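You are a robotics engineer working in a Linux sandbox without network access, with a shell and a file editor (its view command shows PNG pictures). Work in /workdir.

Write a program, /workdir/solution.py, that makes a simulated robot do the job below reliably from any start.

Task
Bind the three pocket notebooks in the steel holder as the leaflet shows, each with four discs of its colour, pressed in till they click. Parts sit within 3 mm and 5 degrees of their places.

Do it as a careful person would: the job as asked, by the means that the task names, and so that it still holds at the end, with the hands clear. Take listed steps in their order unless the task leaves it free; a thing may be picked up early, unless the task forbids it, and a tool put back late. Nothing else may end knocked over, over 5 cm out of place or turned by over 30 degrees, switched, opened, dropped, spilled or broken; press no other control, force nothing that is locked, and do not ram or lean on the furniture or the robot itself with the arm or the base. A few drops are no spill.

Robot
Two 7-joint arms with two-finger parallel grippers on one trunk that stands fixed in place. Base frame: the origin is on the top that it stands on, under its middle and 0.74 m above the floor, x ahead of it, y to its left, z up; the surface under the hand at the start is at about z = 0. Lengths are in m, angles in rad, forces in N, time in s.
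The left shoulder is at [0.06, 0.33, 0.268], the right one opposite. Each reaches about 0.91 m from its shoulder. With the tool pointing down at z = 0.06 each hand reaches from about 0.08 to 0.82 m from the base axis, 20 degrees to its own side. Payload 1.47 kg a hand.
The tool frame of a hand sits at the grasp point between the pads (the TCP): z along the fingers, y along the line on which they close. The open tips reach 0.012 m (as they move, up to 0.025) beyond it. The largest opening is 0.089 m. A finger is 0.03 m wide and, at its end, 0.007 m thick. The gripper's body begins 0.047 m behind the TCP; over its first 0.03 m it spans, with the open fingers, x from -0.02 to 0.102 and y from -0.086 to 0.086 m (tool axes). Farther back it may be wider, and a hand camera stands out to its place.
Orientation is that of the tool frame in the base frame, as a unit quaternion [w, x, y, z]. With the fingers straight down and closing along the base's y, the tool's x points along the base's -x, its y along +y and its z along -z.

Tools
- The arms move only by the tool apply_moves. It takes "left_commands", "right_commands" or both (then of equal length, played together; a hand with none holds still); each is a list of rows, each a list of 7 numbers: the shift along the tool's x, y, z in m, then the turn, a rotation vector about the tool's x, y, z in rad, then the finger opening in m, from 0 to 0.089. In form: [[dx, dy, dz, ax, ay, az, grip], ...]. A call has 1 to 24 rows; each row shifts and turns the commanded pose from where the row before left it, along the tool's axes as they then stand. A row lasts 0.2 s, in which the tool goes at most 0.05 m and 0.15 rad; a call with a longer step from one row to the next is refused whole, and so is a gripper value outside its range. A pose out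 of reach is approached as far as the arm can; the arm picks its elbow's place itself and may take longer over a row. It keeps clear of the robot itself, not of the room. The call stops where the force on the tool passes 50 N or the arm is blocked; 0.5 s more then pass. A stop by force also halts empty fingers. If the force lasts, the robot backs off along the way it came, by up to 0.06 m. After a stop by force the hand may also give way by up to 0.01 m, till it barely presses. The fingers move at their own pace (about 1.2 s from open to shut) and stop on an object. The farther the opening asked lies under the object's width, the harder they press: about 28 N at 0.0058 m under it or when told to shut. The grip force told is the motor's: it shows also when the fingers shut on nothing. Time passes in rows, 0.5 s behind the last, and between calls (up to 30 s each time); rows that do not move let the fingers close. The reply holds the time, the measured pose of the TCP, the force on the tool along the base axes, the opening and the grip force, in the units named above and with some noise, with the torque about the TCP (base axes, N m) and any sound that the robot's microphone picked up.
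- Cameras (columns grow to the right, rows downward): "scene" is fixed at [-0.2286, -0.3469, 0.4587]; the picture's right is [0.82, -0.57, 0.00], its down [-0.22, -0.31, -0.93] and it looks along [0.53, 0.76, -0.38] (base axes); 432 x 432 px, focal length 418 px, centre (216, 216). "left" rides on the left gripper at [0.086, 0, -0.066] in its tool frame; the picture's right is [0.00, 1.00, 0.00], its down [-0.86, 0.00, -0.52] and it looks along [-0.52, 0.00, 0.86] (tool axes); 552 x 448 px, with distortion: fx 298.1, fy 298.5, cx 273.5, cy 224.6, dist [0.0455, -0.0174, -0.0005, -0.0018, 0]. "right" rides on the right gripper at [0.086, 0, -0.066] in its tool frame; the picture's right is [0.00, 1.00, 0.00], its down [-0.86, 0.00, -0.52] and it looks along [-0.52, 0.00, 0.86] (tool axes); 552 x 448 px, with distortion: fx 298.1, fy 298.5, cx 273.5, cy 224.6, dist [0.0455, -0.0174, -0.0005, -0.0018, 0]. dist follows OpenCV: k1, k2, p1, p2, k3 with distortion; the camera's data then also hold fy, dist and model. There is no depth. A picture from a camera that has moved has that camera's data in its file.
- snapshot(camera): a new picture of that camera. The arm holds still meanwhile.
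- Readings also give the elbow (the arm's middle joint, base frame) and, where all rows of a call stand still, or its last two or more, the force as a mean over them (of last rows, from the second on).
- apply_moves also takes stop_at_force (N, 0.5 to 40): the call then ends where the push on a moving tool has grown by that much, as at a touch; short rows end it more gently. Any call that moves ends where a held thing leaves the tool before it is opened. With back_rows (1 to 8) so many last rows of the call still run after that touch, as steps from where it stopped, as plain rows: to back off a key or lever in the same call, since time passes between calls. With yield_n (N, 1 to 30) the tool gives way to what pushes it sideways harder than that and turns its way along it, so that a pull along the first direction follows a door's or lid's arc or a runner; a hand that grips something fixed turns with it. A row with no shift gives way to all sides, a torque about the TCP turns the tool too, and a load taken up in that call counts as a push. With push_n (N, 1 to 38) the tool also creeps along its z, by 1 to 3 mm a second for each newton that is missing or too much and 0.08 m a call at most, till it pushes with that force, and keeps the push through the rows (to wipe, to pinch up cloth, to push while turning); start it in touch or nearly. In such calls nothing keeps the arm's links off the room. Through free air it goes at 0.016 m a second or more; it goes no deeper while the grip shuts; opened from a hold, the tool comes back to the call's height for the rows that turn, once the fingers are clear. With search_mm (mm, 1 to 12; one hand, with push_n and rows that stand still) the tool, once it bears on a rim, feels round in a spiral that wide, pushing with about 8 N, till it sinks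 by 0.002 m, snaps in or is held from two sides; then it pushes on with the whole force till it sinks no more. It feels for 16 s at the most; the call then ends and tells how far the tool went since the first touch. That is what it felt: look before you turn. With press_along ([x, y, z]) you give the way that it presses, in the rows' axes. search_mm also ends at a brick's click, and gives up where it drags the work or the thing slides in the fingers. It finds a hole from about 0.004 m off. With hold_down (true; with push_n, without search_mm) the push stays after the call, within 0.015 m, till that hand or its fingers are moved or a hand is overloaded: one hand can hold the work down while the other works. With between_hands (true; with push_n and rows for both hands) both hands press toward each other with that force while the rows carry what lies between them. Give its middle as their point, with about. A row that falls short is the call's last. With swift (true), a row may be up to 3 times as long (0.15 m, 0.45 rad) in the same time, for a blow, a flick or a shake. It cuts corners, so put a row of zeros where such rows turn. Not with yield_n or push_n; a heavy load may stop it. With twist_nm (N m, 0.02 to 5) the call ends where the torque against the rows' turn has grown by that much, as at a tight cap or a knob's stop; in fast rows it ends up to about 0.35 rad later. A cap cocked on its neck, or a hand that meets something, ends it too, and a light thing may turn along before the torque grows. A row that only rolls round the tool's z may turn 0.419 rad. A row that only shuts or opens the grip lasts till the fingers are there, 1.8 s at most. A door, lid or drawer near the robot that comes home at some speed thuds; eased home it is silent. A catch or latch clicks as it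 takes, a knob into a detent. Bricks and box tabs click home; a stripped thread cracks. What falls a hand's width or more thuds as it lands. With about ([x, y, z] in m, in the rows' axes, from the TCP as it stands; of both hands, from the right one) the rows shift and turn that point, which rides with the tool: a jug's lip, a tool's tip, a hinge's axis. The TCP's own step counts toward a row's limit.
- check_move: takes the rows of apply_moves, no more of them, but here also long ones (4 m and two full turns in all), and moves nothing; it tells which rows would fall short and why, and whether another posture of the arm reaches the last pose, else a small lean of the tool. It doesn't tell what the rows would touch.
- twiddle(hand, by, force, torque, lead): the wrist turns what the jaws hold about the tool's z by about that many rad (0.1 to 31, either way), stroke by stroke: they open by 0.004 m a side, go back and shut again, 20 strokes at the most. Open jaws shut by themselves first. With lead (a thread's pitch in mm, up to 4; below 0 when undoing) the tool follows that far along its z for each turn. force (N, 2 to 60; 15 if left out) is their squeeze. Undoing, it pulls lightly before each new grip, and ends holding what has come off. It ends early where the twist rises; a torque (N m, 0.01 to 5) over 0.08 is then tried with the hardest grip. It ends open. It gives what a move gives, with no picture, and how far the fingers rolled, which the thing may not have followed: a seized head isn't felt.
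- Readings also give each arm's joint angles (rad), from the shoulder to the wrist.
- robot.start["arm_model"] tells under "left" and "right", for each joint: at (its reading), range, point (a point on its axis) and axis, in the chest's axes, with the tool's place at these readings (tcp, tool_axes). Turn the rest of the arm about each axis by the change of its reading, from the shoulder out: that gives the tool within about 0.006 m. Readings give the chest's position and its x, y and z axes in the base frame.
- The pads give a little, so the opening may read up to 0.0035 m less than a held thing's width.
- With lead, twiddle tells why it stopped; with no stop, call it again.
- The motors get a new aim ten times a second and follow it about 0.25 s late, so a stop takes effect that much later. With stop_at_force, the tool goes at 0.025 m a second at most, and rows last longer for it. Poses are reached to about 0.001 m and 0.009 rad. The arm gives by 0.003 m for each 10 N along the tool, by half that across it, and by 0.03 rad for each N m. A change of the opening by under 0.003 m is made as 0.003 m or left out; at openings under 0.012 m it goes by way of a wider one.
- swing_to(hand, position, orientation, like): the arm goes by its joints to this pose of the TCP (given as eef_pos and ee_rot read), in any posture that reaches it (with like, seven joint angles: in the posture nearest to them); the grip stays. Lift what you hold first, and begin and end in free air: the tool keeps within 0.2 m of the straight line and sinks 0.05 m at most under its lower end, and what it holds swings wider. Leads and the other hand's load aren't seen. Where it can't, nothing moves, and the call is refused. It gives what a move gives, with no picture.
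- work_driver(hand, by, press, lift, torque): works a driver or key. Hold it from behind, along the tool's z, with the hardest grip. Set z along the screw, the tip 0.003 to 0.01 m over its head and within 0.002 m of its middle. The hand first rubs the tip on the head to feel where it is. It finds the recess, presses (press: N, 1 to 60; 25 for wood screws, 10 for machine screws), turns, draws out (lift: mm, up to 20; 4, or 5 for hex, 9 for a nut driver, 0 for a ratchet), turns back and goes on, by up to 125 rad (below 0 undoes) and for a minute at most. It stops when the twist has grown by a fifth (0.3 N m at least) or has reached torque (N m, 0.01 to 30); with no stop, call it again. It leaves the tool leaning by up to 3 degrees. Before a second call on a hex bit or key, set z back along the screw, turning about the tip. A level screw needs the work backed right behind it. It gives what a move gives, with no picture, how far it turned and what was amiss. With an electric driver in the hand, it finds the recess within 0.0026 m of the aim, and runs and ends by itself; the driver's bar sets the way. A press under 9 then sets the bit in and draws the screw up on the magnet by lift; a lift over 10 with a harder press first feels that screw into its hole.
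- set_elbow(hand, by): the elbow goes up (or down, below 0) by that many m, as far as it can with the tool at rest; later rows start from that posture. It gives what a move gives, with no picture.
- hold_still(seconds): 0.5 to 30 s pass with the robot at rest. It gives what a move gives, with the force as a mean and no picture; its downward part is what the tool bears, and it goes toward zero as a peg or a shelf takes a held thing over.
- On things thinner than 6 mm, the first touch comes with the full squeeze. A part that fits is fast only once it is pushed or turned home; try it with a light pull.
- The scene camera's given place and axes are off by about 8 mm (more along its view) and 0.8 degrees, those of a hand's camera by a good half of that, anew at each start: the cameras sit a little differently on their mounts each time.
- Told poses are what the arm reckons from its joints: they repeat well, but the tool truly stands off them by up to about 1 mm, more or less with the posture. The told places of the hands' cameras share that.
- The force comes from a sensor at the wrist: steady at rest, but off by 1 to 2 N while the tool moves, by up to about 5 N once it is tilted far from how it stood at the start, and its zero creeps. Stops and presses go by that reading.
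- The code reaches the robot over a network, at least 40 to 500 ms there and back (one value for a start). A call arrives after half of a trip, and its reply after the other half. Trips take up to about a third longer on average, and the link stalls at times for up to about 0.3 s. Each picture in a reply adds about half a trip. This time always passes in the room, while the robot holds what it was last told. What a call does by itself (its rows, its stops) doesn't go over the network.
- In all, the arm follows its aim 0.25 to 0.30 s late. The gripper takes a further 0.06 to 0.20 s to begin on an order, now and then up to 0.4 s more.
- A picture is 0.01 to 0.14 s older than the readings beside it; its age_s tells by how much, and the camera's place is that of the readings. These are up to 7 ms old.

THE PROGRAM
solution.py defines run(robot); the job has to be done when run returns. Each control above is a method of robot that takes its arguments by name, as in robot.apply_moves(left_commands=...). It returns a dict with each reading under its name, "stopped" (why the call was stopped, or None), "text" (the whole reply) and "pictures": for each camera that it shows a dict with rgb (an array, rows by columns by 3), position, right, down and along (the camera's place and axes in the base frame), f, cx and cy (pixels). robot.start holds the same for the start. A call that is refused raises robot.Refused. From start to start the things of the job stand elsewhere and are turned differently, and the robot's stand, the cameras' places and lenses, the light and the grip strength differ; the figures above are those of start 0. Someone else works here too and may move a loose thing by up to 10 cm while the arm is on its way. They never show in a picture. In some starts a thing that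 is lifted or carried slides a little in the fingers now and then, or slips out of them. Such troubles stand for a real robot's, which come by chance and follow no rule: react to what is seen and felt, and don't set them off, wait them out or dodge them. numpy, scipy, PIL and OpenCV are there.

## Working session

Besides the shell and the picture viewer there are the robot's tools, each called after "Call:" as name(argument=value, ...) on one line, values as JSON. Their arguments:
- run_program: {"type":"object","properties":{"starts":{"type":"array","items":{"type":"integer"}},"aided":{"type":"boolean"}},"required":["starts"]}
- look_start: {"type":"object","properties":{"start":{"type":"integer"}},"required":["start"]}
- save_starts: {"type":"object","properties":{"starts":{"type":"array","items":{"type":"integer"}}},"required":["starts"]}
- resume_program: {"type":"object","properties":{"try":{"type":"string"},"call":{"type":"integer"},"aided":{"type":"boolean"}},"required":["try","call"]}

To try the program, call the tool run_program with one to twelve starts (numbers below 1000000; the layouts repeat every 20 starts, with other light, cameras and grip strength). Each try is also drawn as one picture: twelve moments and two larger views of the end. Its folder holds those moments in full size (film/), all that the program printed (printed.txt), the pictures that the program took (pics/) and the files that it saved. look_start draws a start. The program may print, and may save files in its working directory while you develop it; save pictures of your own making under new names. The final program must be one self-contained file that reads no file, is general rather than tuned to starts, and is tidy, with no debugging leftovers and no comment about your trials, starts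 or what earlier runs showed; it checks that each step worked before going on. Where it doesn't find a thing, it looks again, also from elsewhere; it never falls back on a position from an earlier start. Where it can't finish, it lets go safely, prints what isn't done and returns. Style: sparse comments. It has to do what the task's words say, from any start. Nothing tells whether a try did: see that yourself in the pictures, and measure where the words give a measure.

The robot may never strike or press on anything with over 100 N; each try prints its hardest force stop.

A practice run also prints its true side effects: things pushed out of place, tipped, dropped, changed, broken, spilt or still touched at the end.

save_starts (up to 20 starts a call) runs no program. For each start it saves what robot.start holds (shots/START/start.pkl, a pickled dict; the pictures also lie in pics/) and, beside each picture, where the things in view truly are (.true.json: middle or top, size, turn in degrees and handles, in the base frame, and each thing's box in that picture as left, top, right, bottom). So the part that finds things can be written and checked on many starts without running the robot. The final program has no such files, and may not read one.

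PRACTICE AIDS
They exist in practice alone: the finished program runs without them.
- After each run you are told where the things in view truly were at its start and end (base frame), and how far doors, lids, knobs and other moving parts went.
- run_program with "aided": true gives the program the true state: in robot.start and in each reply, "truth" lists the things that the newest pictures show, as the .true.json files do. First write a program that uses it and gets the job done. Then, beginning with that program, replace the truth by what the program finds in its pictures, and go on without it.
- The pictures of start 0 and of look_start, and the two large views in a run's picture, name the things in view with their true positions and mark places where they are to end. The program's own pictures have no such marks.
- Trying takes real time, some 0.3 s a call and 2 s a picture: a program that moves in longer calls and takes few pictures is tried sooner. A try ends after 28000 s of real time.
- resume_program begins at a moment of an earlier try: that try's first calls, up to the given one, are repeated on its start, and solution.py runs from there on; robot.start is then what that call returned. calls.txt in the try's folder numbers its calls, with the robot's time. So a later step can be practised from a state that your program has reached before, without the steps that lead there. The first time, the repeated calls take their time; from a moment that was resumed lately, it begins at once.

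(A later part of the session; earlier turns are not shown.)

```bash
cd /workdir/dev; cat p3_vis.py
```

```text
# ---------------------------------------------------------------- shapes of the parts
# A notebook's frame: middle of its punched edge, x across the covers, y along the edge, z up.
# A disc's frame: its middle, y along its axle.

BOOK_HALF, BOOK_HEIGHT = np.array([0.0055, 0.0525]), 0.074
BOOK_CORNERS = box(*np.outer(BOOK_HALF, (-1, 1)), (0, -BOOK_HEIGHT))
HUES = {'red': (-0.4, 0.42), 'yellow': (0.42, 1.45), 'blue': (-2.8, -1.3)}
SLOTS = 0.0254 * np.array([-1.5, -0.5, 0.5, 1.5])
RACKED_TOP, HELD_TOP = 0.086, 0.082
DISC_RADIUS, DISC_HALF, DISC_SEATED = 0.014, 0.0025, 0.0055
DISC_CORNERS = box(*np.outer([DISC_RADIUS, DISC_HALF, DISC_RADIUS], (-1, 1)))
DISC_CROWN = turn(1, np.linspace(-1.4, 1.4, 9)) @ Z * (DISC_RADIUS - DISC_HALF)
TRAY_HALF, TRAY_TOP, TRAY_RAILS = np.array([0.088, 0.075]), 0.012, 0.019
TRAY_SEATS = np.array([(0.062 * i, 0.038 * j, 0.026) for i in (-1, 0, 1) for j in (-1.5, -0.5, 0.5, 1.5)])
POCKETS = dict(zip(COLOURS, (-0.065, 0.0, 0.065)))
PLATE_HALF, PLATE_TOP, RIM_TOP = np.array([0.095, 0.077]), 0.0085, 0.038

# A lying part: its width, the error of its outline, and how far it reaches along directions in its own axes.
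Form = namedtuple('Form', 'size slack reach')
DISC_FORM = Form(2 * DISC_RADIUS, 0.0007, lambda along: (DISC_RADIUS - DISC_HALF) * length(along[:, :2]) + DISC_HALF)
COVER_FORM = Form(0.12, 0.0025, lambda along: abs(along) @ [0.047, 0.037, 0])


def outline(points, tangents, normals):
    return np.stack(np.broadcast_arrays(points, tangents, normals), axis=1).astype(float)


def segment(a, b, normal, count):
    return outline(np.linspace(a, b, count), unit(np.subtract(b, a)), normal)


def rectangle(middle, half_x, half_y, along_x, along_y):
    sides = []
    for s in (-1, 1):
        for across, along, half, count in ((X * s * half_x, Y, half_y, along_y), (Y * s * half_y, X, half_x, along_x)):
            reach = along * half * (1 - 1 / (count + 0.5))
            sides.append(segment(middle + across - reach, middle + across + reach, unit(across), count))
    return np.concatenate(sides)


def ring(count):
    angle = np.arange(count) * 2 * np.pi / count
    return np.c_[np.cos(angle), np.sin(angle), np.zeros(count)]


def dots(colour):
    return np.concatenate([outline([POCKETS[colour], y, PLATE_TOP] + 0.006 * ring(12), np.cross(Z, ring(12)), ring(12))
                           for y in (-0.068, 0.068)])


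RIMS = np.concatenate([shape for x in POCKETS.values() for s in (-1, 1) for shape in (
    rectangle(np.array([x + s * 0.00968, 0, RIM_TOP]), 0.0012, 0.058, 0, 10),
    rectangle(np.array([x, s * 0.0569, RIM_TOP]), 0.005, 0.0012, 4, 0))])
HOLDER_EDGES = [(RIMS, 'white')] + [(dots(colour), colour) for colour in COLOURS]
PAGE_BLOCKS = np.r_[-BOOK_HALF[1], (SLOTS[:, None] + [-0.0018, 0.0018]).ravel(), BOOK_HALF[1]].reshape(-1, 2)
PAGES = np.concatenate([rectangle(Y * (a + b) / 2, 0.0048, (b - a) / 2, 3, 4) for a, b in PAGE_BLOCKS])
BOOK_EDGES = [(PAGES, 'white')]


def finger_edges(opening):
    tip, sides = tip_reach(opening), []
    for s in (-1, 1):
        def at(x, y, z):
            return np.array([x, s * (opening / 2 + y), tip - z])
        sides += [segment(at(.01625, .00695, .006), at(.01625, .00695, .016), s * Y, 5),
                  segment(at(.0083, .0139, .021), at(.0083, .0139, .036), s * Y, 6),
                  segment(at(-.0144, 0, .007), at(-.0144, 0, .032), -s * Y, 8),
                  segment(at(-.01, 0, 0), at(.01, 0, 0), -s * Y, 6),
                  segment(at(.01625, .0035, .0012), at(.01625, .0055, .0012), Z, 4)]
    return np.concatenate(sides)


def disc_edges(eye):
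    """The silhouette of a disc's rounded rim, seen from a point in its frame."""
    ray = unit(-eye)
    wide = unit(np.cross(ray, Y) + 1e-6 * X)
    narrow = np.cross(ray, wide)
    squash = max(abs(ray[1]), 0.02)
    flat = np.r_[ring(24) * [squash, 1, 0], ring(14)]
    normals = unit(flat[:, :1] * wide + flat[:, 1:2] * narrow)
    points = (DISC_RADIUS - DISC_HALF) * unit(normals * [1, 0, 1]) + DISC_HALF * normals
    return outline(points, np.cross(ray, normals), normals)


# ---------------------------------------------------------------- vision

class View:
    def __init__(self, picture, arm):
        self.arm, self.opening = arm, arm.read('opening')
        axes = np.array([picture['right'], picture['down'], picture['along']], float).T
        self.told = frame(picture['position'], Rotation.from_matrix(axes).as_matrix())
        self.lens = np.array([[picture['f'], 0, picture['cx']], [0, picture.get('fy', picture['f']), picture['cy']],
                              [0, 0, 1.0]])
        self.distortion = np.array(picture.get('dist', np.zeros(5)), float)
        rgb = np.asarray(picture['rgb'], np.float32)
        r, g, b = np.moveaxis((rgb / 255) ** 2.2, 2, 0)
        self.light = {'white': np.minimum(np.minimum(r, g), b), 'dark': -(r + g + b) / 3, 'wood': r - g,
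                      'red': r - 1.8 * g, 'yellow': g - 2 * b, 'blue': (b - r).clip(0)}
        r, g, b = np.moveaxis(cv2.GaussianBlur(rgb, (0, 0), 0.6), 2, 0)
        top, low = np.maximum(np.maximum(r, g), b) + 12, np.minimum(np.minimum(r, g), b)

        def ramp(value, start, full):
            return ((value / top - start) / (full - start)).clip(0, 1)

        self.kinds = {'red': ramp(np.minimum(r - 1.6 * g + 0.6 * b, r - b), 0.22, 0.42),
                      'yellow': ramp(np.minimum(2 * g - r - b, r - b), 0.2, 0.36),
                      'blue': ramp(np.minimum(b - g, b - 1.5 * r + 0.3 * g), 0.15, 0.3),
                      'wood': ramp(np.minimum(3 * (r - g) + 20, r - b), 0.08, 0.25),
                      'green': ramp(g - (r + b) / 2, 0.05, 0.09),
                      'grey': ramp(np.maximum(2.5 * (g - (r + b) / 2), 0.7 * abs(r - b)), 0.26, 0.14),
                      'pale': np.log(low + 25), 'hue': np.arctan2(np.sqrt(3) * (g - b), 2 * r - g - b)}
        self.tints = {'red': 3.3 * (r - 1.6 * g + 0.6 * b) / (top + 25), 'blue': 2.7 * (b - np.maximum(r, g)) / (top + 25),
                      'yellow': 5 * np.minimum(2 * g - r - b, 0.6 * (r - b)) / (top + 25)}
        self.kinds['vivid'] = sum(self.kinds[colour] for colour in COLOURS)
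        self.hidden = []
        self.hide()

    @property
    def camera(self):
        return self.told @ nudge(self.arm.camera_error)

    @property
    def tool(self):
        return self.told @ inverse(self.arm.mount)

    def pixels(self, points):
        x, y = np.moveaxis(points[..., :2] / points[..., 2:].clip(1e-3), -1, 0).clip(-1.3, 1.3)
        k1, k2, p1, p2, k3 = self.distortion
        r = x * x + y * y
        gain = 1 + r * (k1 + r * (k2 + r * k3))
        bent = np.stack([x * gain + 2 * p1 * x * y + p2 * (r + 2 * x * x),
                         y * gain + 2 * p2 * x * y + p1 * (r + 2 * y * y)], axis=-1)
        return bent * np.diag(self.lens)[:2] + self.lens[:2, 2]

    def project(self, points):
        return self.pixels(carry(inverse(self.camera), points))

    def on_plane(self, pixels, z):
        flat = cv2.undistortPoints(np.array(pixels, float).reshape(-1, 1, 2), self.lens, self.distortion)[:, 0]
        camera = self.camera
        rays = np.c_[flat, np.ones(len(flat))] @ camera[:3, :3].T
        return camera[:3, 3] + rays * (z - camera[2, 3]) / np.minimum(rays[:, 2:], -1e-3)

    def hide(self, things=()):
        """Masks what the fingers cover, and the things whose corners are given."""
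        self.hidden += things
        to_camera = inverse(self.arm.mount @ nudge(self.arm.camera_error))
        tip, y = tip_reach(self.opening), self.opening / 2
        finger = [box((-.0145, .0164), (y, y + .007), (tip, tip - .04)),
                  box((-.008, .0085), (y + .002, y + .014), (tip - .016, tip - .05)),
                  np.r_[box((-.016, .016), (y + .002, y + .02), (tip - .04,)),
                        box((-.016, .016), (y + .002, y + .052), (-.05,))],
                  box((-.025, .026), (0, .045), (-.052, -.06))]
        covered = [self.pixels(carry(to_camera, shape * [1, s, 1])) for shape in finger for s in (-1, 1)]
        covered += map(self.project, self.hidden)
        self.free = np.pad(np.ones(np.subtract(self.light['dark'].shape, 6), np.float32), 3)
        for pixels in covered:
            hull = cv2.convexHull(pixels.round().astype(np.int32))
            cv2.fillConvexPoly(self.free, hull, 0)
            cv2.polylines(self.free, [hull], True, 0, 6)

    def sample(self, kind, points):
        """The values of a kind at those of the points that are in sight."""
        pixels = self.project(points)
        return look_up(self.kinds[kind], pixels)[look_up(self.free, pixels) > 0.9]

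    def share(self, kind, points):
        values = self.sample(kind, points)
        return values.mean() if len(values) else np.nan

    def edges(self, to_camera, shape, channel, reach):
        """Where the picture shows each point of an outline, searched across the outline."""
        here, ahead, outside = (self.pixels(carry(to_camera, shape[:, 0] + 1e-4 * step))
                                for step in (0, shape[:, 1], shape[:, 2]))
        along = unit(ahead - here)
        across = along[:, ::-1] * [1, -1]
        across *= np.sign(((outside - here) * across).sum(1))[:, None]
        steps = np.arange(-reach - 3, reach + 3.01, 0.25)
        grid = here[:, None, None] + across[:, None, None] * steps[:, None, None] + \
            along[:, None, None] * np.array([[-1.0], [0], [1]])
        slope = -4 * ndimage.gaussian_filter1d(look_up(self.light[channel], grid).mean(2), 3, order=1)[:, 12:-12]
        level = 0.01 - look_up(self.light['dark'], grid).mean((1, 2))
        steps = steps[12:-12]
        peaks = (slope[:, 1:-1] >= slope[:, :-2]) & (slope[:, 1:-1] > slope[:, 2:])
        best = 1 + (peaks * slope[:, 1:-1] * (1 - 0.5 * (steps[1:-1] / reach) ** 2)).argmax(1)
        a, b, c = (slope[np.arange(len(best)), best + k] for k in (-1, 0, 1))
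        offset = steps[best] + 0.125 * ((a - c) / np.minimum(a - 2 * b + c, -1e-9)).clip(-1, 1)
        sight = look_up(np.ones_like(self.free) if channel == 'dark' else self.free, here) > 0.9
        return here + across * offset[:, None], across, sight & (b >= np.maximum(a, c)) & (b > 0.04 * level), sight


def look_up(image, pixels):
    return ndimage.map_coordinates(image, [pixels[..., 1], pixels[..., 0]], order=1)


def fit(tracks, spread, reaches=(8, 4, 2)):
    """Fits outlines to pictures. A track is (view, outline, channel, function: unknowns -> frame in the camera).

    Gives the unknowns, the share of the points in sight that lie on an edge, and their number."""
    spread = np.array(spread, float)
    x = np.zeros(len(spread))
    for reach in reaches:
        found = [view.edges(place(x * spread), shape, channel, reach) for view, shape, channel, place in tracks]

        def errors(x):
            return np.concatenate([((view.pixels(carry(place(x * spread), shape[ok, 0])) - at[ok]) * across[ok]).sum(1)
                                   for (view, shape, _, place), (at, across, ok, _) in zip(tracks, found)])

        def cost(x):
            e = errors(x) / (0.2 * reach)
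            return np.r_[np.sign(e) * np.sqrt(np.log1p(e * e)), x]

        x = least_squares(cost, x, max_nfev=15, xtol=1e-4, ftol=1e-4).x
    good = (abs(errors(x)) < 1.2).sum()
    return x * spread, good / max(sum(sight.sum() for *_, sight in found), 1), good


def refine(view, pose, shapes, spread, reaches=(8, 4, 2)):
    """Corrects a pose by a shift and turn in its own axes; zeros in spread stay fixed."""
    free = np.eye(6)[np.nonzero(spread)]
    seen = inverse(view.camera) @ pose
    tracks = [(view, shape, channel, lambda x: seen @ nudge(x @ free)) for shape, channel in shapes]
    x, share, count = fit(tracks, free @ spread, reaches)
    return pose @ nudge(x @ free), share if count >= 8 else 0.0


def search(view, pattern, yaws, count, apart=0.03):
    """The best level poses of a pattern of (kind, points, weight) in a picture."""
    cell, pad = 0.0025, 56
    xs, ys = np.arange(0.0, 0.56, cell), view.camera[1, 3] + np.arange(-0.36, 0.36, cell)
    layers = []
    for kind, points, weight in pattern:
        pixels = view.project(np.stack(np.meshgrid(xs, ys, points[0, 2], indexing='ij'), -1)[:, :, 0])
        sight = look_up(view.free, pixels) > 0.9
        values = cv2.GaussianBlur(look_up(view.kinds[kind], pixels), (0, 0), 0.7) * weight
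        unseen = np.percentile(values[sight], 20) if sight.any() else 0
        layers.append(np.pad(np.where(sight, values, unseen), pad, constant_values=unseen) / len(points))
    best, best_yaw = np.full((len(xs), len(ys)), -np.inf, np.float32), np.zeros((len(xs), len(ys)))
    for yaw in yaws:
        score = np.zeros_like(best)
        for layer, (_, points, _) in zip(layers, pattern):
            for i, j, _ in (pad + points @ turn(2, yaw).T / cell).round().astype(int):
                score += layer[i:i + len(xs), j:j + len(ys)]
        best_yaw[score > best] = yaw
        best = np.maximum(best, score)
    for _ in range(count):
        i, j = np.unravel_index(best.argmax(), best.shape)
        best[np.hypot(xs[:, None] - xs[i], ys - ys[j]) < apart] = -np.inf
        yield frame((xs[i], ys[j], 0), turn(2, best_yaw[i, j]))


LEVEL = np.array([0.01, 0.01, 0, 0, 0, 0.1])
HALF_TURN = np.radians(np.arange(-90, 90, 4))


def calibrate(arm, views, holder=None):
    """Finds how the camera truly sits, from the open fingers and, if given, from the holder."""
    mount = arm.mount
    if holder is None:
        shape = finger_edges(views[0].opening)
        steps = np.arange(-0.0105, 0.011, 0.0015)
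        shifts = box(steps, steps, 2 * steps)
        inside, outside = (carry(inverse(mount), shape[:, 0] + s * 0.0012 * shape[:, 2]) - shifts[:, None] for s in (-1, 1))
        contrast = sum((look_up(view.kinds['pale'], view.pixels(outside)) -
                        look_up(view.kinds['pale'], view.pixels(inside))).clip(-0.3, 0.3).mean(1) for view in views)
        arm.camera_error = np.r_[shifts[contrast.argmax()], 0, 0, 0]
    guess = arm.camera_error * [1, 1, 1, 0, 0, 0]
    tracks = [(view, finger_edges(view.opening), 'dark', lambda x: inverse(mount @ nudge(guess + x[:6]))) for view in views]
    if holder is not None:
        tracks += [(view, shape, channel, lambda x, told=view.told:
                    inverse(told @ nudge(guess + x[:6])) @ holder @ shift(*x[6:8]) @ spin(2, x[8]))
                   for view in views for shape, channel in HOLDER_EDGES]
    x, share, _ = fit(tracks, [.005, .005, .008, .004, .004, .004, .01, .01, .05], (8, 5, 3, 2))
    arm.camera_error = guess + x[:6]
    for view in views:
        view.hide()
    return (None if holder is None else holder @ shift(*x[6:8]) @ spin(2, x[8])), share


def find_holder(view):
    pattern = [(colour, box([x], (-0.068, 0.068), [PLATE_TOP]), 0.5) for colour, x in POCKETS.items()]
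    pattern += [('grey', box((-.088, -.04, -.025, .025, .04, .088), np.linspace(-.07, .07, 5), [PLATE_TOP]), 2)]
    found = [refine(view, pose, HOLDER_EDGES, LEVEL, (5, 3, 2))
             for pose in search(view, pattern, np.r_[HALF_TURN, HALF_TURN + np.pi], 3, 0.01)]
    pose, share = max(found, key=lambda f: f[1])
    whole = len(view.sample('grey', carry(pose, RIMS[:, 0]))) / len(RIMS)
    return pose, share * whole


def find_tray(view):
    middle = Z * TRAY_TOP
    pattern = [('wood', rectangle(middle, *(TRAY_HALF - 0.005), 8, 8)[:, 0], 1),
               ('wood', rectangle(middle, *(TRAY_HALF + 0.007), 8, 8)[:, 0], -1),
               ('wood', box((-0.031, 0.031), np.linspace(-0.06, 0.06, 5), [TRAY_TOP]), 0.3),
               ('vivid', TRAY_SEATS + 0.005 * Z, 0.3)]
    shapes = [(rectangle(middle, *TRAY_HALF, 14, 14), 'wood')]
    found = []
    for pose in search(view, pattern, HALF_TURN, 2, 0.08):
        pose, _ = refine(view, pose, shapes, LEVEL, (6, 3))
        score = sum(weight * view.sample(kind, carry(pose, points)).sum() / len(points)
                    for kind, points, weight in pattern[:3])
        found.append((pose, score / 1.3))
    return max(found, key=lambda f: f[1])


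def seat_colours(view, tray):
    """The colours of the discs that stand in the tray, by seat."""
    shares = np.nan_to_num([[view.share(colour, carry(tray, seat + DISC_CROWN)) for colour in COLOURS]
                            for seat in TRAY_SEATS])
    return {i: COLOURS[share.argmax()] for i, share in enumerate(shares) if share.max() > 0.22}


def in_slot(view, slot, colour):
    """Judges by the far half of the rim, which has no cover behind it."""
    near_side = carry(inverse(slot), view.camera[:3, 3])[0]
    return view.share(colour, carry(slot, DISC_CROWN[DISC_CROWN[:, 0] * near_side <= 0])) > 0.35


def find_disc(view, pose, colour, reach):
    """The level shift of a pose at which a disc's silhouette best covers its colour, and how well it does."""
    steps = np.linspace(-reach, reach, 49)
    shifts = box(steps, steps, [0]) @ pose[:3, :3]
    shape = disc_edges(carry(inverse(pose), view.camera[:3, 3]))
    pixels = view.project(carry(pose, shifts[:, None, None] + shape[:, 0] + [[[-1e-3]], [[1e-3]]] * shape[:, 2]))
    without_glints = cv2.morphologyEx(view.tints[colour], cv2.MORPH_CLOSE, None, iterations=4)
    inside, outside = np.moveaxis(look_up(without_glints, pixels), 1, 0)
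    score = np.tanh(1.5 * (inside - outside)).mean(1)
    weight = np.exp(30 * (score - score.max()))
    return pose @ frame(weight @ shifts / weight.sum()), score.max()


def cover_colour(view, book):
    """The colour of a standing notebook's cover; None where that is not seen."""
    eye = carry(inverse(book), view.camera[:3, 3])
    face = box([np.sign(eye[0]) * BOOK_HALF[0]], (-.035, -.022, .022, .035), (-.018, -.026, -.034))
    hues = view.sample('hue', carry(book, face))
    if abs(unit(eye)[0]) > 0.15 and len(hues) > 2:
        return next((colour for colour, (low, high) in HUES.items() if low < np.median(hues) < high), None)


def find_books(view):
    """The standing notebooks in a picture, the clearest first; one may come more than once."""
    along, top = np.linspace(-0.047, 0.047, 12), [RACKED_TOP]
    pattern = [('pale', box((-0.002, 0.002), along, top), 1),
               ('pale', np.r_[box((-0.009, 0.009), along, top), box([0], (-.06, -.057, .057, .06), top)], -1)]
    found = []
    for pose, y in itertools.product(search(view, pattern, HALF_TURN, 8, 0.04), (0, -.008, .008, -.022, .022)):
        book, share = refine(view, pose @ shift(0, y, RACKED_TOP), BOOK_EDGES, LEVEL, (5, 3, 2))
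        found.append((1 - share * len(view.sample('pale', carry(book, PAGES[:, 0]))) / len(PAGES), book))
    dbg('fits', np.array([1 - m for m, b in cheapest(found) if m < 0.28]).round(2))  #dev
    return [book for misfit, book in cheapest(found) if misfit < 0.2]


def overlap(book, other):
    return (abs(carry(inverse(book), other[:3, 3])) < [0.02, 0.08, 0.03]).all()


def trace_book(view, expected, spread):
    """A notebook's pose from close by. It counts as tilted or raised only where that fits clearly better."""
    reaches = (16, 10, 5, 2)
    plain = refine(view, expected, BOOK_EDGES, spread, reaches)
    if plain[1] > 0.8:
        return plain
    loose = max((refine(view, expected @ shift(y=y) @ spin(0, tilt), BOOK_EDGES, np.maximum(spread, [0, 0, .01, .1, 0, 0]),
                        reaches) for y in (0, -0.008, 0.008) for tilt in (0, -0.15, 0.15)), key=lambda f: f[1])
    dbg('trace', plain[1], loose[1], (inverse(expected) @ loose[0])[:3, 3], rotvec(inverse(expected) @ loose[0]))  #dev
    return loose if loose[1] > plain[1] + 0.2 else plain


def patches(view, colour, size):
    """For each patch of a colour about that wide: its place near the table, and the planes of sight that touch it."""
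    tint, least = view.tints[colour], {'red': 0.75, 'yellow': 1.0, 'blue': 0.33}[colour]
    high, low = cv2.dilate(tint, None, iterations=3), cv2.erode(tint, None, iterations=3)
    over = np.where(high * view.free > least, tint - np.minimum((high + low) / 2, 1.3 * least), -1)
    fine = cv2.resize(over, None, fx=3, fy=3)
    eye = view.camera[:3, 3]
    for contour in cv2.findContours(np.uint8(fine > 0), cv2.RETR_EXTERNAL, cv2.CHAIN_APPROX_SIMPLE)[0]:
        hull = view.on_plane((cv2.convexHull(contour) - 1) / 3, 0.015)
        middle, radius = cv2.minEnclosingCircle(np.float32(hull[:, :2]))
        if 0.7 < 2 * radius / size < 1.35:
            planes = unit(np.cross(hull[(hull @ ring(40).T).argmax(0)] - eye, np.cross(Z, ring(40))))
            yield np.array([*middle, 0.015]), np.c_[planes, planes @ eye]


def fit_patches(planes, place, form):
    """The pose, z along its upward normal, at which a flat part touches the planes, and the share that it touches."""
    def errors(x):
        pose, fringe = nudge(x), x[6]
        return (planes[:, :3] @ pose[:3, 3] - planes[:, 3] + form.reach(planes[:, :3] @ pose[:3, :3])) / form.slack + fringe

    turns = np.r_[np.outer(np.arange(-2, 2) * np.pi / 4, Z), 1.1 * ring(6)]
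    x = min((least_squares(lambda x: np.r_[2 * errors(x), x[3:5], x[6]], np.r_[place, start, 0], loss='cauchy',
                           x_scale=[1, 1, 1, 50, 50, 50, 1000], max_nfev=60) for start in turns), key=lambda f: f.cost).x
    pose = nudge(x)
    return pose if pose[2, 2] > 0 else pose @ spin(0, np.pi), (abs(errors(x)) < 1).mean() * (-1.1 < x[6] < 2.2)


def book_under(view, cover, colour):
    """The pose of the notebook under a cover. Its punched edge is the upper one, or else the one with notches."""
    books = [cover @ frame((0, s * BOOK_HEIGHT / 2, -BOOK_HALF[0]), np.c_[Z, s * X, s * Y]) for s in (1, -1)]

    def notched(book):
        shares = [view.share(colour, carry(book, box([BOOK_HALF[0]], SLOTS + y, (-0.004, -0.006))))
                  for y in np.linspace(-0.006, 0.006, 13)]
        return np.nan_to_num(np.ptp(shares))

    dbg('notched', [notched(book) for book in books])  #dev
    return max(books, key=lambda book: book[2, 2] + notched(book))
```

```bash
cd /workdir/dev; cat p4_table.py; cat t29.py
```

```text
# ---------------------------------------------------------------- the table

Way = namedtuple('Way', 'cost arm posture pose opening')


def cheapest(ways):
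    return sorted(filter(None, ways), key=lambda way: way[0])


def solid(pose, half_x, half_y, top):
    return inverse(frame((*pose[:2, 3], 0), turn(2, heading(pose)))), np.array([half_x, half_y, top])


class Table:
    """Knows where the things are, and how the hands get among them."""

    def __init__(self, robot):
        self.robot, self.state = robot, robot.start
        self.random = np.random.default_rng(0)
        self.arms = [Arm(self, name) for name in HANDS]
        hands = [arm.pose[1, 3] for arm in self.arms]
        self.room = [min(-0.5, min(hands) - 0.2), max(0.5, max(hands) + 0.2)]
        self.middle, self.back = np.mean(hands), 0.41
        self.holder = self.tray = None
        self.racked, self.seats, self.standing, self.fitted = {}, {}, set(), set()
        self.overviews, self.vacant, self.bare, self.lost_at = [], [], [], None
        self.clicks = 0

    def call(self, tool, **arguments):
        reply = getattr(self.robot, tool)(**arguments)
        if 'clock' in reply:
            self.state = reply
        self.clicks += any(sound in str(reply.get('heard')) for sound in ('snap', 'click'))
        return reply

    def pocket(self, colour):
        return self.holder @ shift(POCKETS[colour], 0, HELD_TOP)

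    def slot(self, colour, number):
        return self.pocket(colour) @ shift(0, SLOTS[number], DISC_SEATED)

    def seat(self, number):
        return self.tray @ frame(TRAY_SEATS[number])

    def placed(self):
        """The corners of each part that is in the holder."""
        return ([carry(self.pocket(colour), BOOK_CORNERS) for colour in self.standing] +
                [carry(self.slot(*place), DISC_CORNERS) for place in self.fitted])

    # -------- room to move

    def leaflet_foot(self, y):
        """How far back the table is known to be free of the leaflets."""
        spans = [(pose[0, 3] + size, pose[1, 3], 0.1) for pose, size in
                 [(self.tray, 0.105)] + [(book, 0.04) for book in self.racked.values()] if pose is not None]
        foot = np.full(np.shape(y), self.back)
        for x, middle, half in spans + self.bare:
            foot = np.maximum(foot, x - (abs(y - middle) - half).clip(0))
        return foot

    def note_bare(self, views, place, size):
        """Records the farthest strip of bare table that is seen behind a fallen part."""
        for x in np.arange(min(place[0] + 0.08, self.back + 0.19), self.back, -0.005):
            strip = box([x], place[1] + np.linspace(-0.08, 0.08, 17), [0])
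            green = np.max([look_up(view.free * view.kinds['green'], view.project(strip)) for view in views], axis=0)
            if ((green > 0.5) | (length((strip - place)[:, :2]) < size / 2 + 0.004)).all():
                self.bare.append((x, place[1], 0.06))
                return

    def solids(self):
        things = [solid(self.holder, 9, 9, 0), solid(self.holder, *PLATE_HALF, PLATE_TOP),
                  solid(self.tray, *TRAY_HALF, TRAY_RAILS)]
        things += [solid(self.pocket(colour), 0.011, 0.058, RIM_TOP) for colour in COLOURS]
        things += [solid(book, *BOOK_HALF, book[2, 3])
                   for book in (*self.racked.values(), *map(self.pocket, self.standing))]
        discs = [self.seat(i) for i in self.seats] + [self.slot(*place) for place in self.fitted]
        return things + [solid(disc, 0.012, DISC_HALF, disc[2, 3] + DISC_RADIUS) for disc in discs]

    def gap(self, T, opening):
        balls = hand_balls(opening)
        return min((length((abs(carry(into @ T, balls[:, :3])) - half).clip(0)) - balls[:, 3]).min()
                   for into, half in self.solids())

    def way(self, arm, T, opening, rise):
        """How an arm comes down to a pose from above, if it can."""
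        gap = self.gap(T, opening)
        if gap < 0.002:
            return None
        cost, postures = arm.plan([shift(z=rise) @ T, T], arm.joints)
        if not np.isfinite(cost):
            return None
        return Way(cost + 1.5 * np.arccos(min(-T[2, 2], 1)) + 400 * max(0.005 - gap, 0), arm, postures[0], T, opening)

    def approach(self, ways):
        for way in cheapest(ways)[:6]:
            with suppress(NoWay):
                way.arm.travel(way.posture)
                if way.arm.reaches(way.pose):
                    return way
            dbg('shunned', way.arm.name, way.pose[:3, 3], way.posture, way.arm.clearance(way.posture))  #dev
            way.arm.shunned.append(way.posture)
        raise NoWay('no arm gets there')

    # -------- looking

    def look_at(self, point, distance, arms=None, slant=0.1, dislike=lambda yaw: 0):
        """A picture with the point in the part of the view that the fingers leave free."""
        options = []
        for arm, yaw, extra in itertools.product(arms or self.arms, np.arange(16) * np.pi / 8, (0, 0.2, -0.2)):
            axes = downward(yaw, 0.3 - slant - extra)
            eye = point + distance * turn(2, yaw) @ turn(1, -slant - extra) @ Z
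            cost, q = arm.plan([frame(eye - axes @ arm.mount[:3, 3], axes)], arm.joints)
            if np.isfinite(cost) and arm.clearance(q)[0] > 0.012 and arm.lowest(q)[0] > CRUISE:
                options.append((cost + 2 * abs(extra) + dislike(yaw), arm, q[0]))
        for _, arm, q in cheapest(options)[:8]:
            with suppress(NoWay):
                arm.travel(q)
                arm.set_grip(OPEN)
                return arm.look()
        raise NoWay('no camera gets there')

    def circle(self, point, distance, arms=None, slant=0.1, dislike=lambda yaw: 0):
        """Pictures of a point, each from another side."""
        yaws = []
        for _ in range(4):
            view = self.look_at(point, distance, arms, slant, lambda yaw: dislike(yaw) + sum(
                2 * max(np.cos(yaw - used) + 0.2, 0) ** 2 for used in yaws))
            yaws.append(heading(view.tool) + np.pi)
            yield view

    def scan(self, places):
        """The overviews that are still good, then new ones of these places."""
        yield from list(self.overviews)
        for x, y in places:
            try:
                view = self.look_at(np.array([x, np.clip(y, self.room[0] + 0.1, self.room[1] - 0.1), 0]), 0.4)
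            except NoWay:
                continue
            self.overviews.append(view)
            yield view

    def beside_holder(self, side):
        return self.holder[:2, 3] + [1, side] * np.array(
            [(-0.04, 0.22), (-0.12, 0.2), (0, 0.35), (0.05, 0.2), (-0.12, 0.33), (-0.12, 0), (0, -0.25)])

    def survey_holder(self):
        for arm in self.arms:
            share = calibrate(arm, [arm.look()])[1]  #dev
            dbg('fingers', share, arm.camera_error)  #dev
            #rel calibrate(arm, [arm.look()])
        for view in self.scan([(0.29, self.middle + y) for y in (0.08, -0.15, 0.3, -0.35, 0, 0.2, -0.25)]):
            holder, score = find_holder(view)
            dbg('find_holder', holder[:2, 3], score)  #dev
            if score > 0.6:
                self.holder, self.back = holder, holder[0, 3] + 0.11
                self.room = [min(self.room[0], holder[1, 3] - 0.52), max(self.room[1], holder[1, 3] + 0.52)]
                return self.choose_rests()
        raise Trouble('the holder is not found')

    def choose_rests(self):
        for arm in self.arms:
            outward = np.sign(arm.kin.shoulder[1]) * np.arange(0, 1.5, 0.1)
            options = [arm.plan([frame(arm.kin.shoulder + turn(2, a) @ [0.3, 0, 0.06], downward(a + np.pi))])
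                       for a in outward]
            arm.rest = cheapest((cost - 0.5 * abs(a), q) for a, (cost, q) in zip(outward, options))[0][1][0]
        for arm in self.arms:
            arm.stays = False

    def survey_discs(self):
        for view in self.scan(self.beside_holder(-1)):
            tray, score = find_tray(view)
            dbg('find_tray', tray[:2, 3], score)  #dev
            if score > 0.78:
                break
        else:
            raise Trouble('the disc tray is not found')
        self.tray, self.seats = tray, {}
        for view in itertools.islice(self.circle(tray[:3, 3], 0.27), 3):
            closer, score = find_tray(view)
            if score > 0.78:
                self.tray = facing(closer, tray)
            self.seats.update((i, colour) for i, colour in seat_colours(view, self.tray).items()
                              if all(length((self.seat(i) - seat)[:2, 3]) > 0.01 for seat in self.vacant))
            dbg('tray', self.tray[:2, 3], score, ''.join(self.seats.get(i, '-')[0] for i in range(12)))  #dev
            if len(self.seats) + len(self.fitted) >= len(TRAY_SEATS):
                break

    def survey_books(self):
        wanted = [colour for colour in COLOURS if colour not in self.standing]
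        books = []
        for view in self.scan(self.beside_holder(1)):
            for book in find_books(view):
                if not any(overlap(book, other) for other in (*books, *self.vacant, *map(self.pocket, self.standing))):
                    books.append(facing(book, self.holder))
            dbg('books', [b[:2, 3] for b in books])  #dev
            if len(books) >= len(wanted):
                break
        self.racked = self.name_books(books, wanted) if books else {}

    def name_books(self, books, colours):
        votes = np.zeros((len(books), len(colours)))
        for view in self.circle(np.mean(books, axis=0)[:3, 3] - 0.02 * Z, 0.26, slant=0.55,
                                dislike=lambda yaw: 4 * np.sin(yaw - heading(books[0])) ** 2):
            votes += [[cover_colour(view, book) == colour for colour in colours] for book in books]
            rows, columns = linear_sum_assignment(-votes)
            dbg('votes', votes.ravel())  #dev
            if (votes[rows, columns] == 0).sum() <= (len(books) == len(colours)):
                return {colours[j]: books[i] for i, j in zip(rows, columns)}
        raise Trouble('the colours of the notebooks are not seen')

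    def examine(self, place, colour, form):
        """Looks at a patch of colour from several sides; gives its pose if it has the form of the part."""
        views, outlines = [], []
        with suppress(NoWay):
            for view in self.circle(place, 0.22 + form.size, slant=0.35):
                view.hide(self.placed())
                views.append(view)
                found = [(length(at - place), planes) for at, planes in patches(view, colour, form.size)]
                outlines += [planes for distance, planes in cheapest(found)[:1] if distance < form.size]
                if len(outlines) >= 3:
                    pose, share = fit_patches(np.concatenate(outlines), place, form)
                    print('stray', colour, pose[:3, 3], 'tilt %.0f share %.2f' % (np.degrees(np.arccos(pose[2, 2])), share), true_near(pose[:3, 3]))  #dev
                    if share > (0.75 if len(outlines) == 3 else 0.62):
                        self.note_bare(self.overviews + views, pose[:3, 3], form.size)
                        dbg('bare', self.leaflet_foot(place[1]), self.back)  #dev
                        return pose
                if len(views) - len(outlines) > 1:
                    break

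    def find_stray(self, colour, side, form):
        """Searches the table for a fallen part; gives its pose, z along its upward normal."""
        for arm in self.arms:
            self.prepare(arm)
        near = self.beside_holder(side)[0] if self.lost_at is None else self.lost_at
        tried = []
        self.overviews.clear()
        for overview in self.scan([near, self.holder[:2, 3], *self.beside_holder(side)]):
            overview.hide(self.placed())
            for _, place in cheapest((length(at[:2] - near), at) for at, _ in patches(overview, colour, form.size)):
                self.note_bare(self.overviews, place, form.size)
                if 0.03 < place[0] < self.leaflet_foot(place[1]) + 0.05 and all(length(place - at) > 0.02 for at in tried):
                    tried.append(place)
                    pose = self.examine(place, colour, form)
                    if pose is not None:
                        return pose
        self.vacant.clear()
        raise Trouble(f'a {colour} part is not found')

    def prepare(self, arm):
        """Measures the holder and an arm's camera against each other, from two sides."""
        views = []
        for view in () if arm.calibrated else self.circle(self.holder[:3, 3] + 0.02 * Z, 0.25, [arm]):
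            view.hide(self.placed())
            views.append(view)
            if len(views) > 1:
                holder, share = calibrate(arm, views[-2:], self.holder)
                dbg('calibrated', arm.name, share, arm.camera_error, holder[:3, 3], heading(holder))  #dev
                if share > 0.6:
                    self.holder, arm.calibrated = holder, True
                    break
        if not arm.calibrated:
            raise Trouble('the holder is not seen clearly')


exec(open('/workdir/dev/off.py').read())
D=pickle.load(open('/workdir/tmp/stray.pkl','rb'))
def new(outlines, place, form, w):
    planes=np.array(outlines)
    def errors(x):
        pose, fringe, offsets = nudge(x), x[6], x[7:].reshape(-1, 1, 2)
        gaps = planes[..., :3] @ pose[:3, 3] - planes[..., 3] + form.reach(planes[..., :3].reshape(-1,3) @ pose[:3, :3]).reshape(len(planes),-1)
        return (gaps / form.slack + fringe + (planes[..., :2] * offsets).sum(2)).ravel()
    turns = np.r_[np.outer(np.arange(-2, 2) * np.pi / 4, Z), 1.1 * ring(6)]
    rest=np.zeros(1+2*len(planes))
    x = min((least_squares(lambda x: np.r_[2 * errors(x), x[3:5], x[6], np.repeat(.3*x[7:],w)], np.r_[place, start, rest], loss='cauchy',
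                           x_scale=np.r_[1, 1, 1, 50, 50, 50, rest+1000], max_nfev=60) for start in turns), key=lambda f: f.cost).x
    pose = nudge(x)
    return pose if pose[2, 2] > 0 else pose @ spin(0, np.pi), (abs(errors(x)) < 1).mean() * (-1.1 < x[6] < 2.2), abs(x[7:]).max()
R={}
for r,(name,c,p,tilt),at,o in D:
    kind=name[:6]+('' if name[:4]!='bind' else ' flat' if 80<tilt<100 and p[2]<.0235 and abs(p[2]-.014)>.001 else ' standing')
    row=[]
    for P,sh,m in (fit_patches(np.concatenate(o),at,DISC_FORM)+(0,),new(o,at,DISC_FORM,20),new(o,at,DISC_FORM,80)):
        row+=[length((P[:3,3]-p)[:2])*1e3,(P[2,3]-p[2])*1e3,np.degrees(np.arccos(P[2,2])),sh,m]
    R.setdefault((kind,c),[]).append(row)
for k in sorted(R):
    a=np.array(R[k]); print(k,len(a)); print(np.percentile(a,[0,10,50,90,100] if len(a)>9 else [0,50,100],axis=0).round(2))
```

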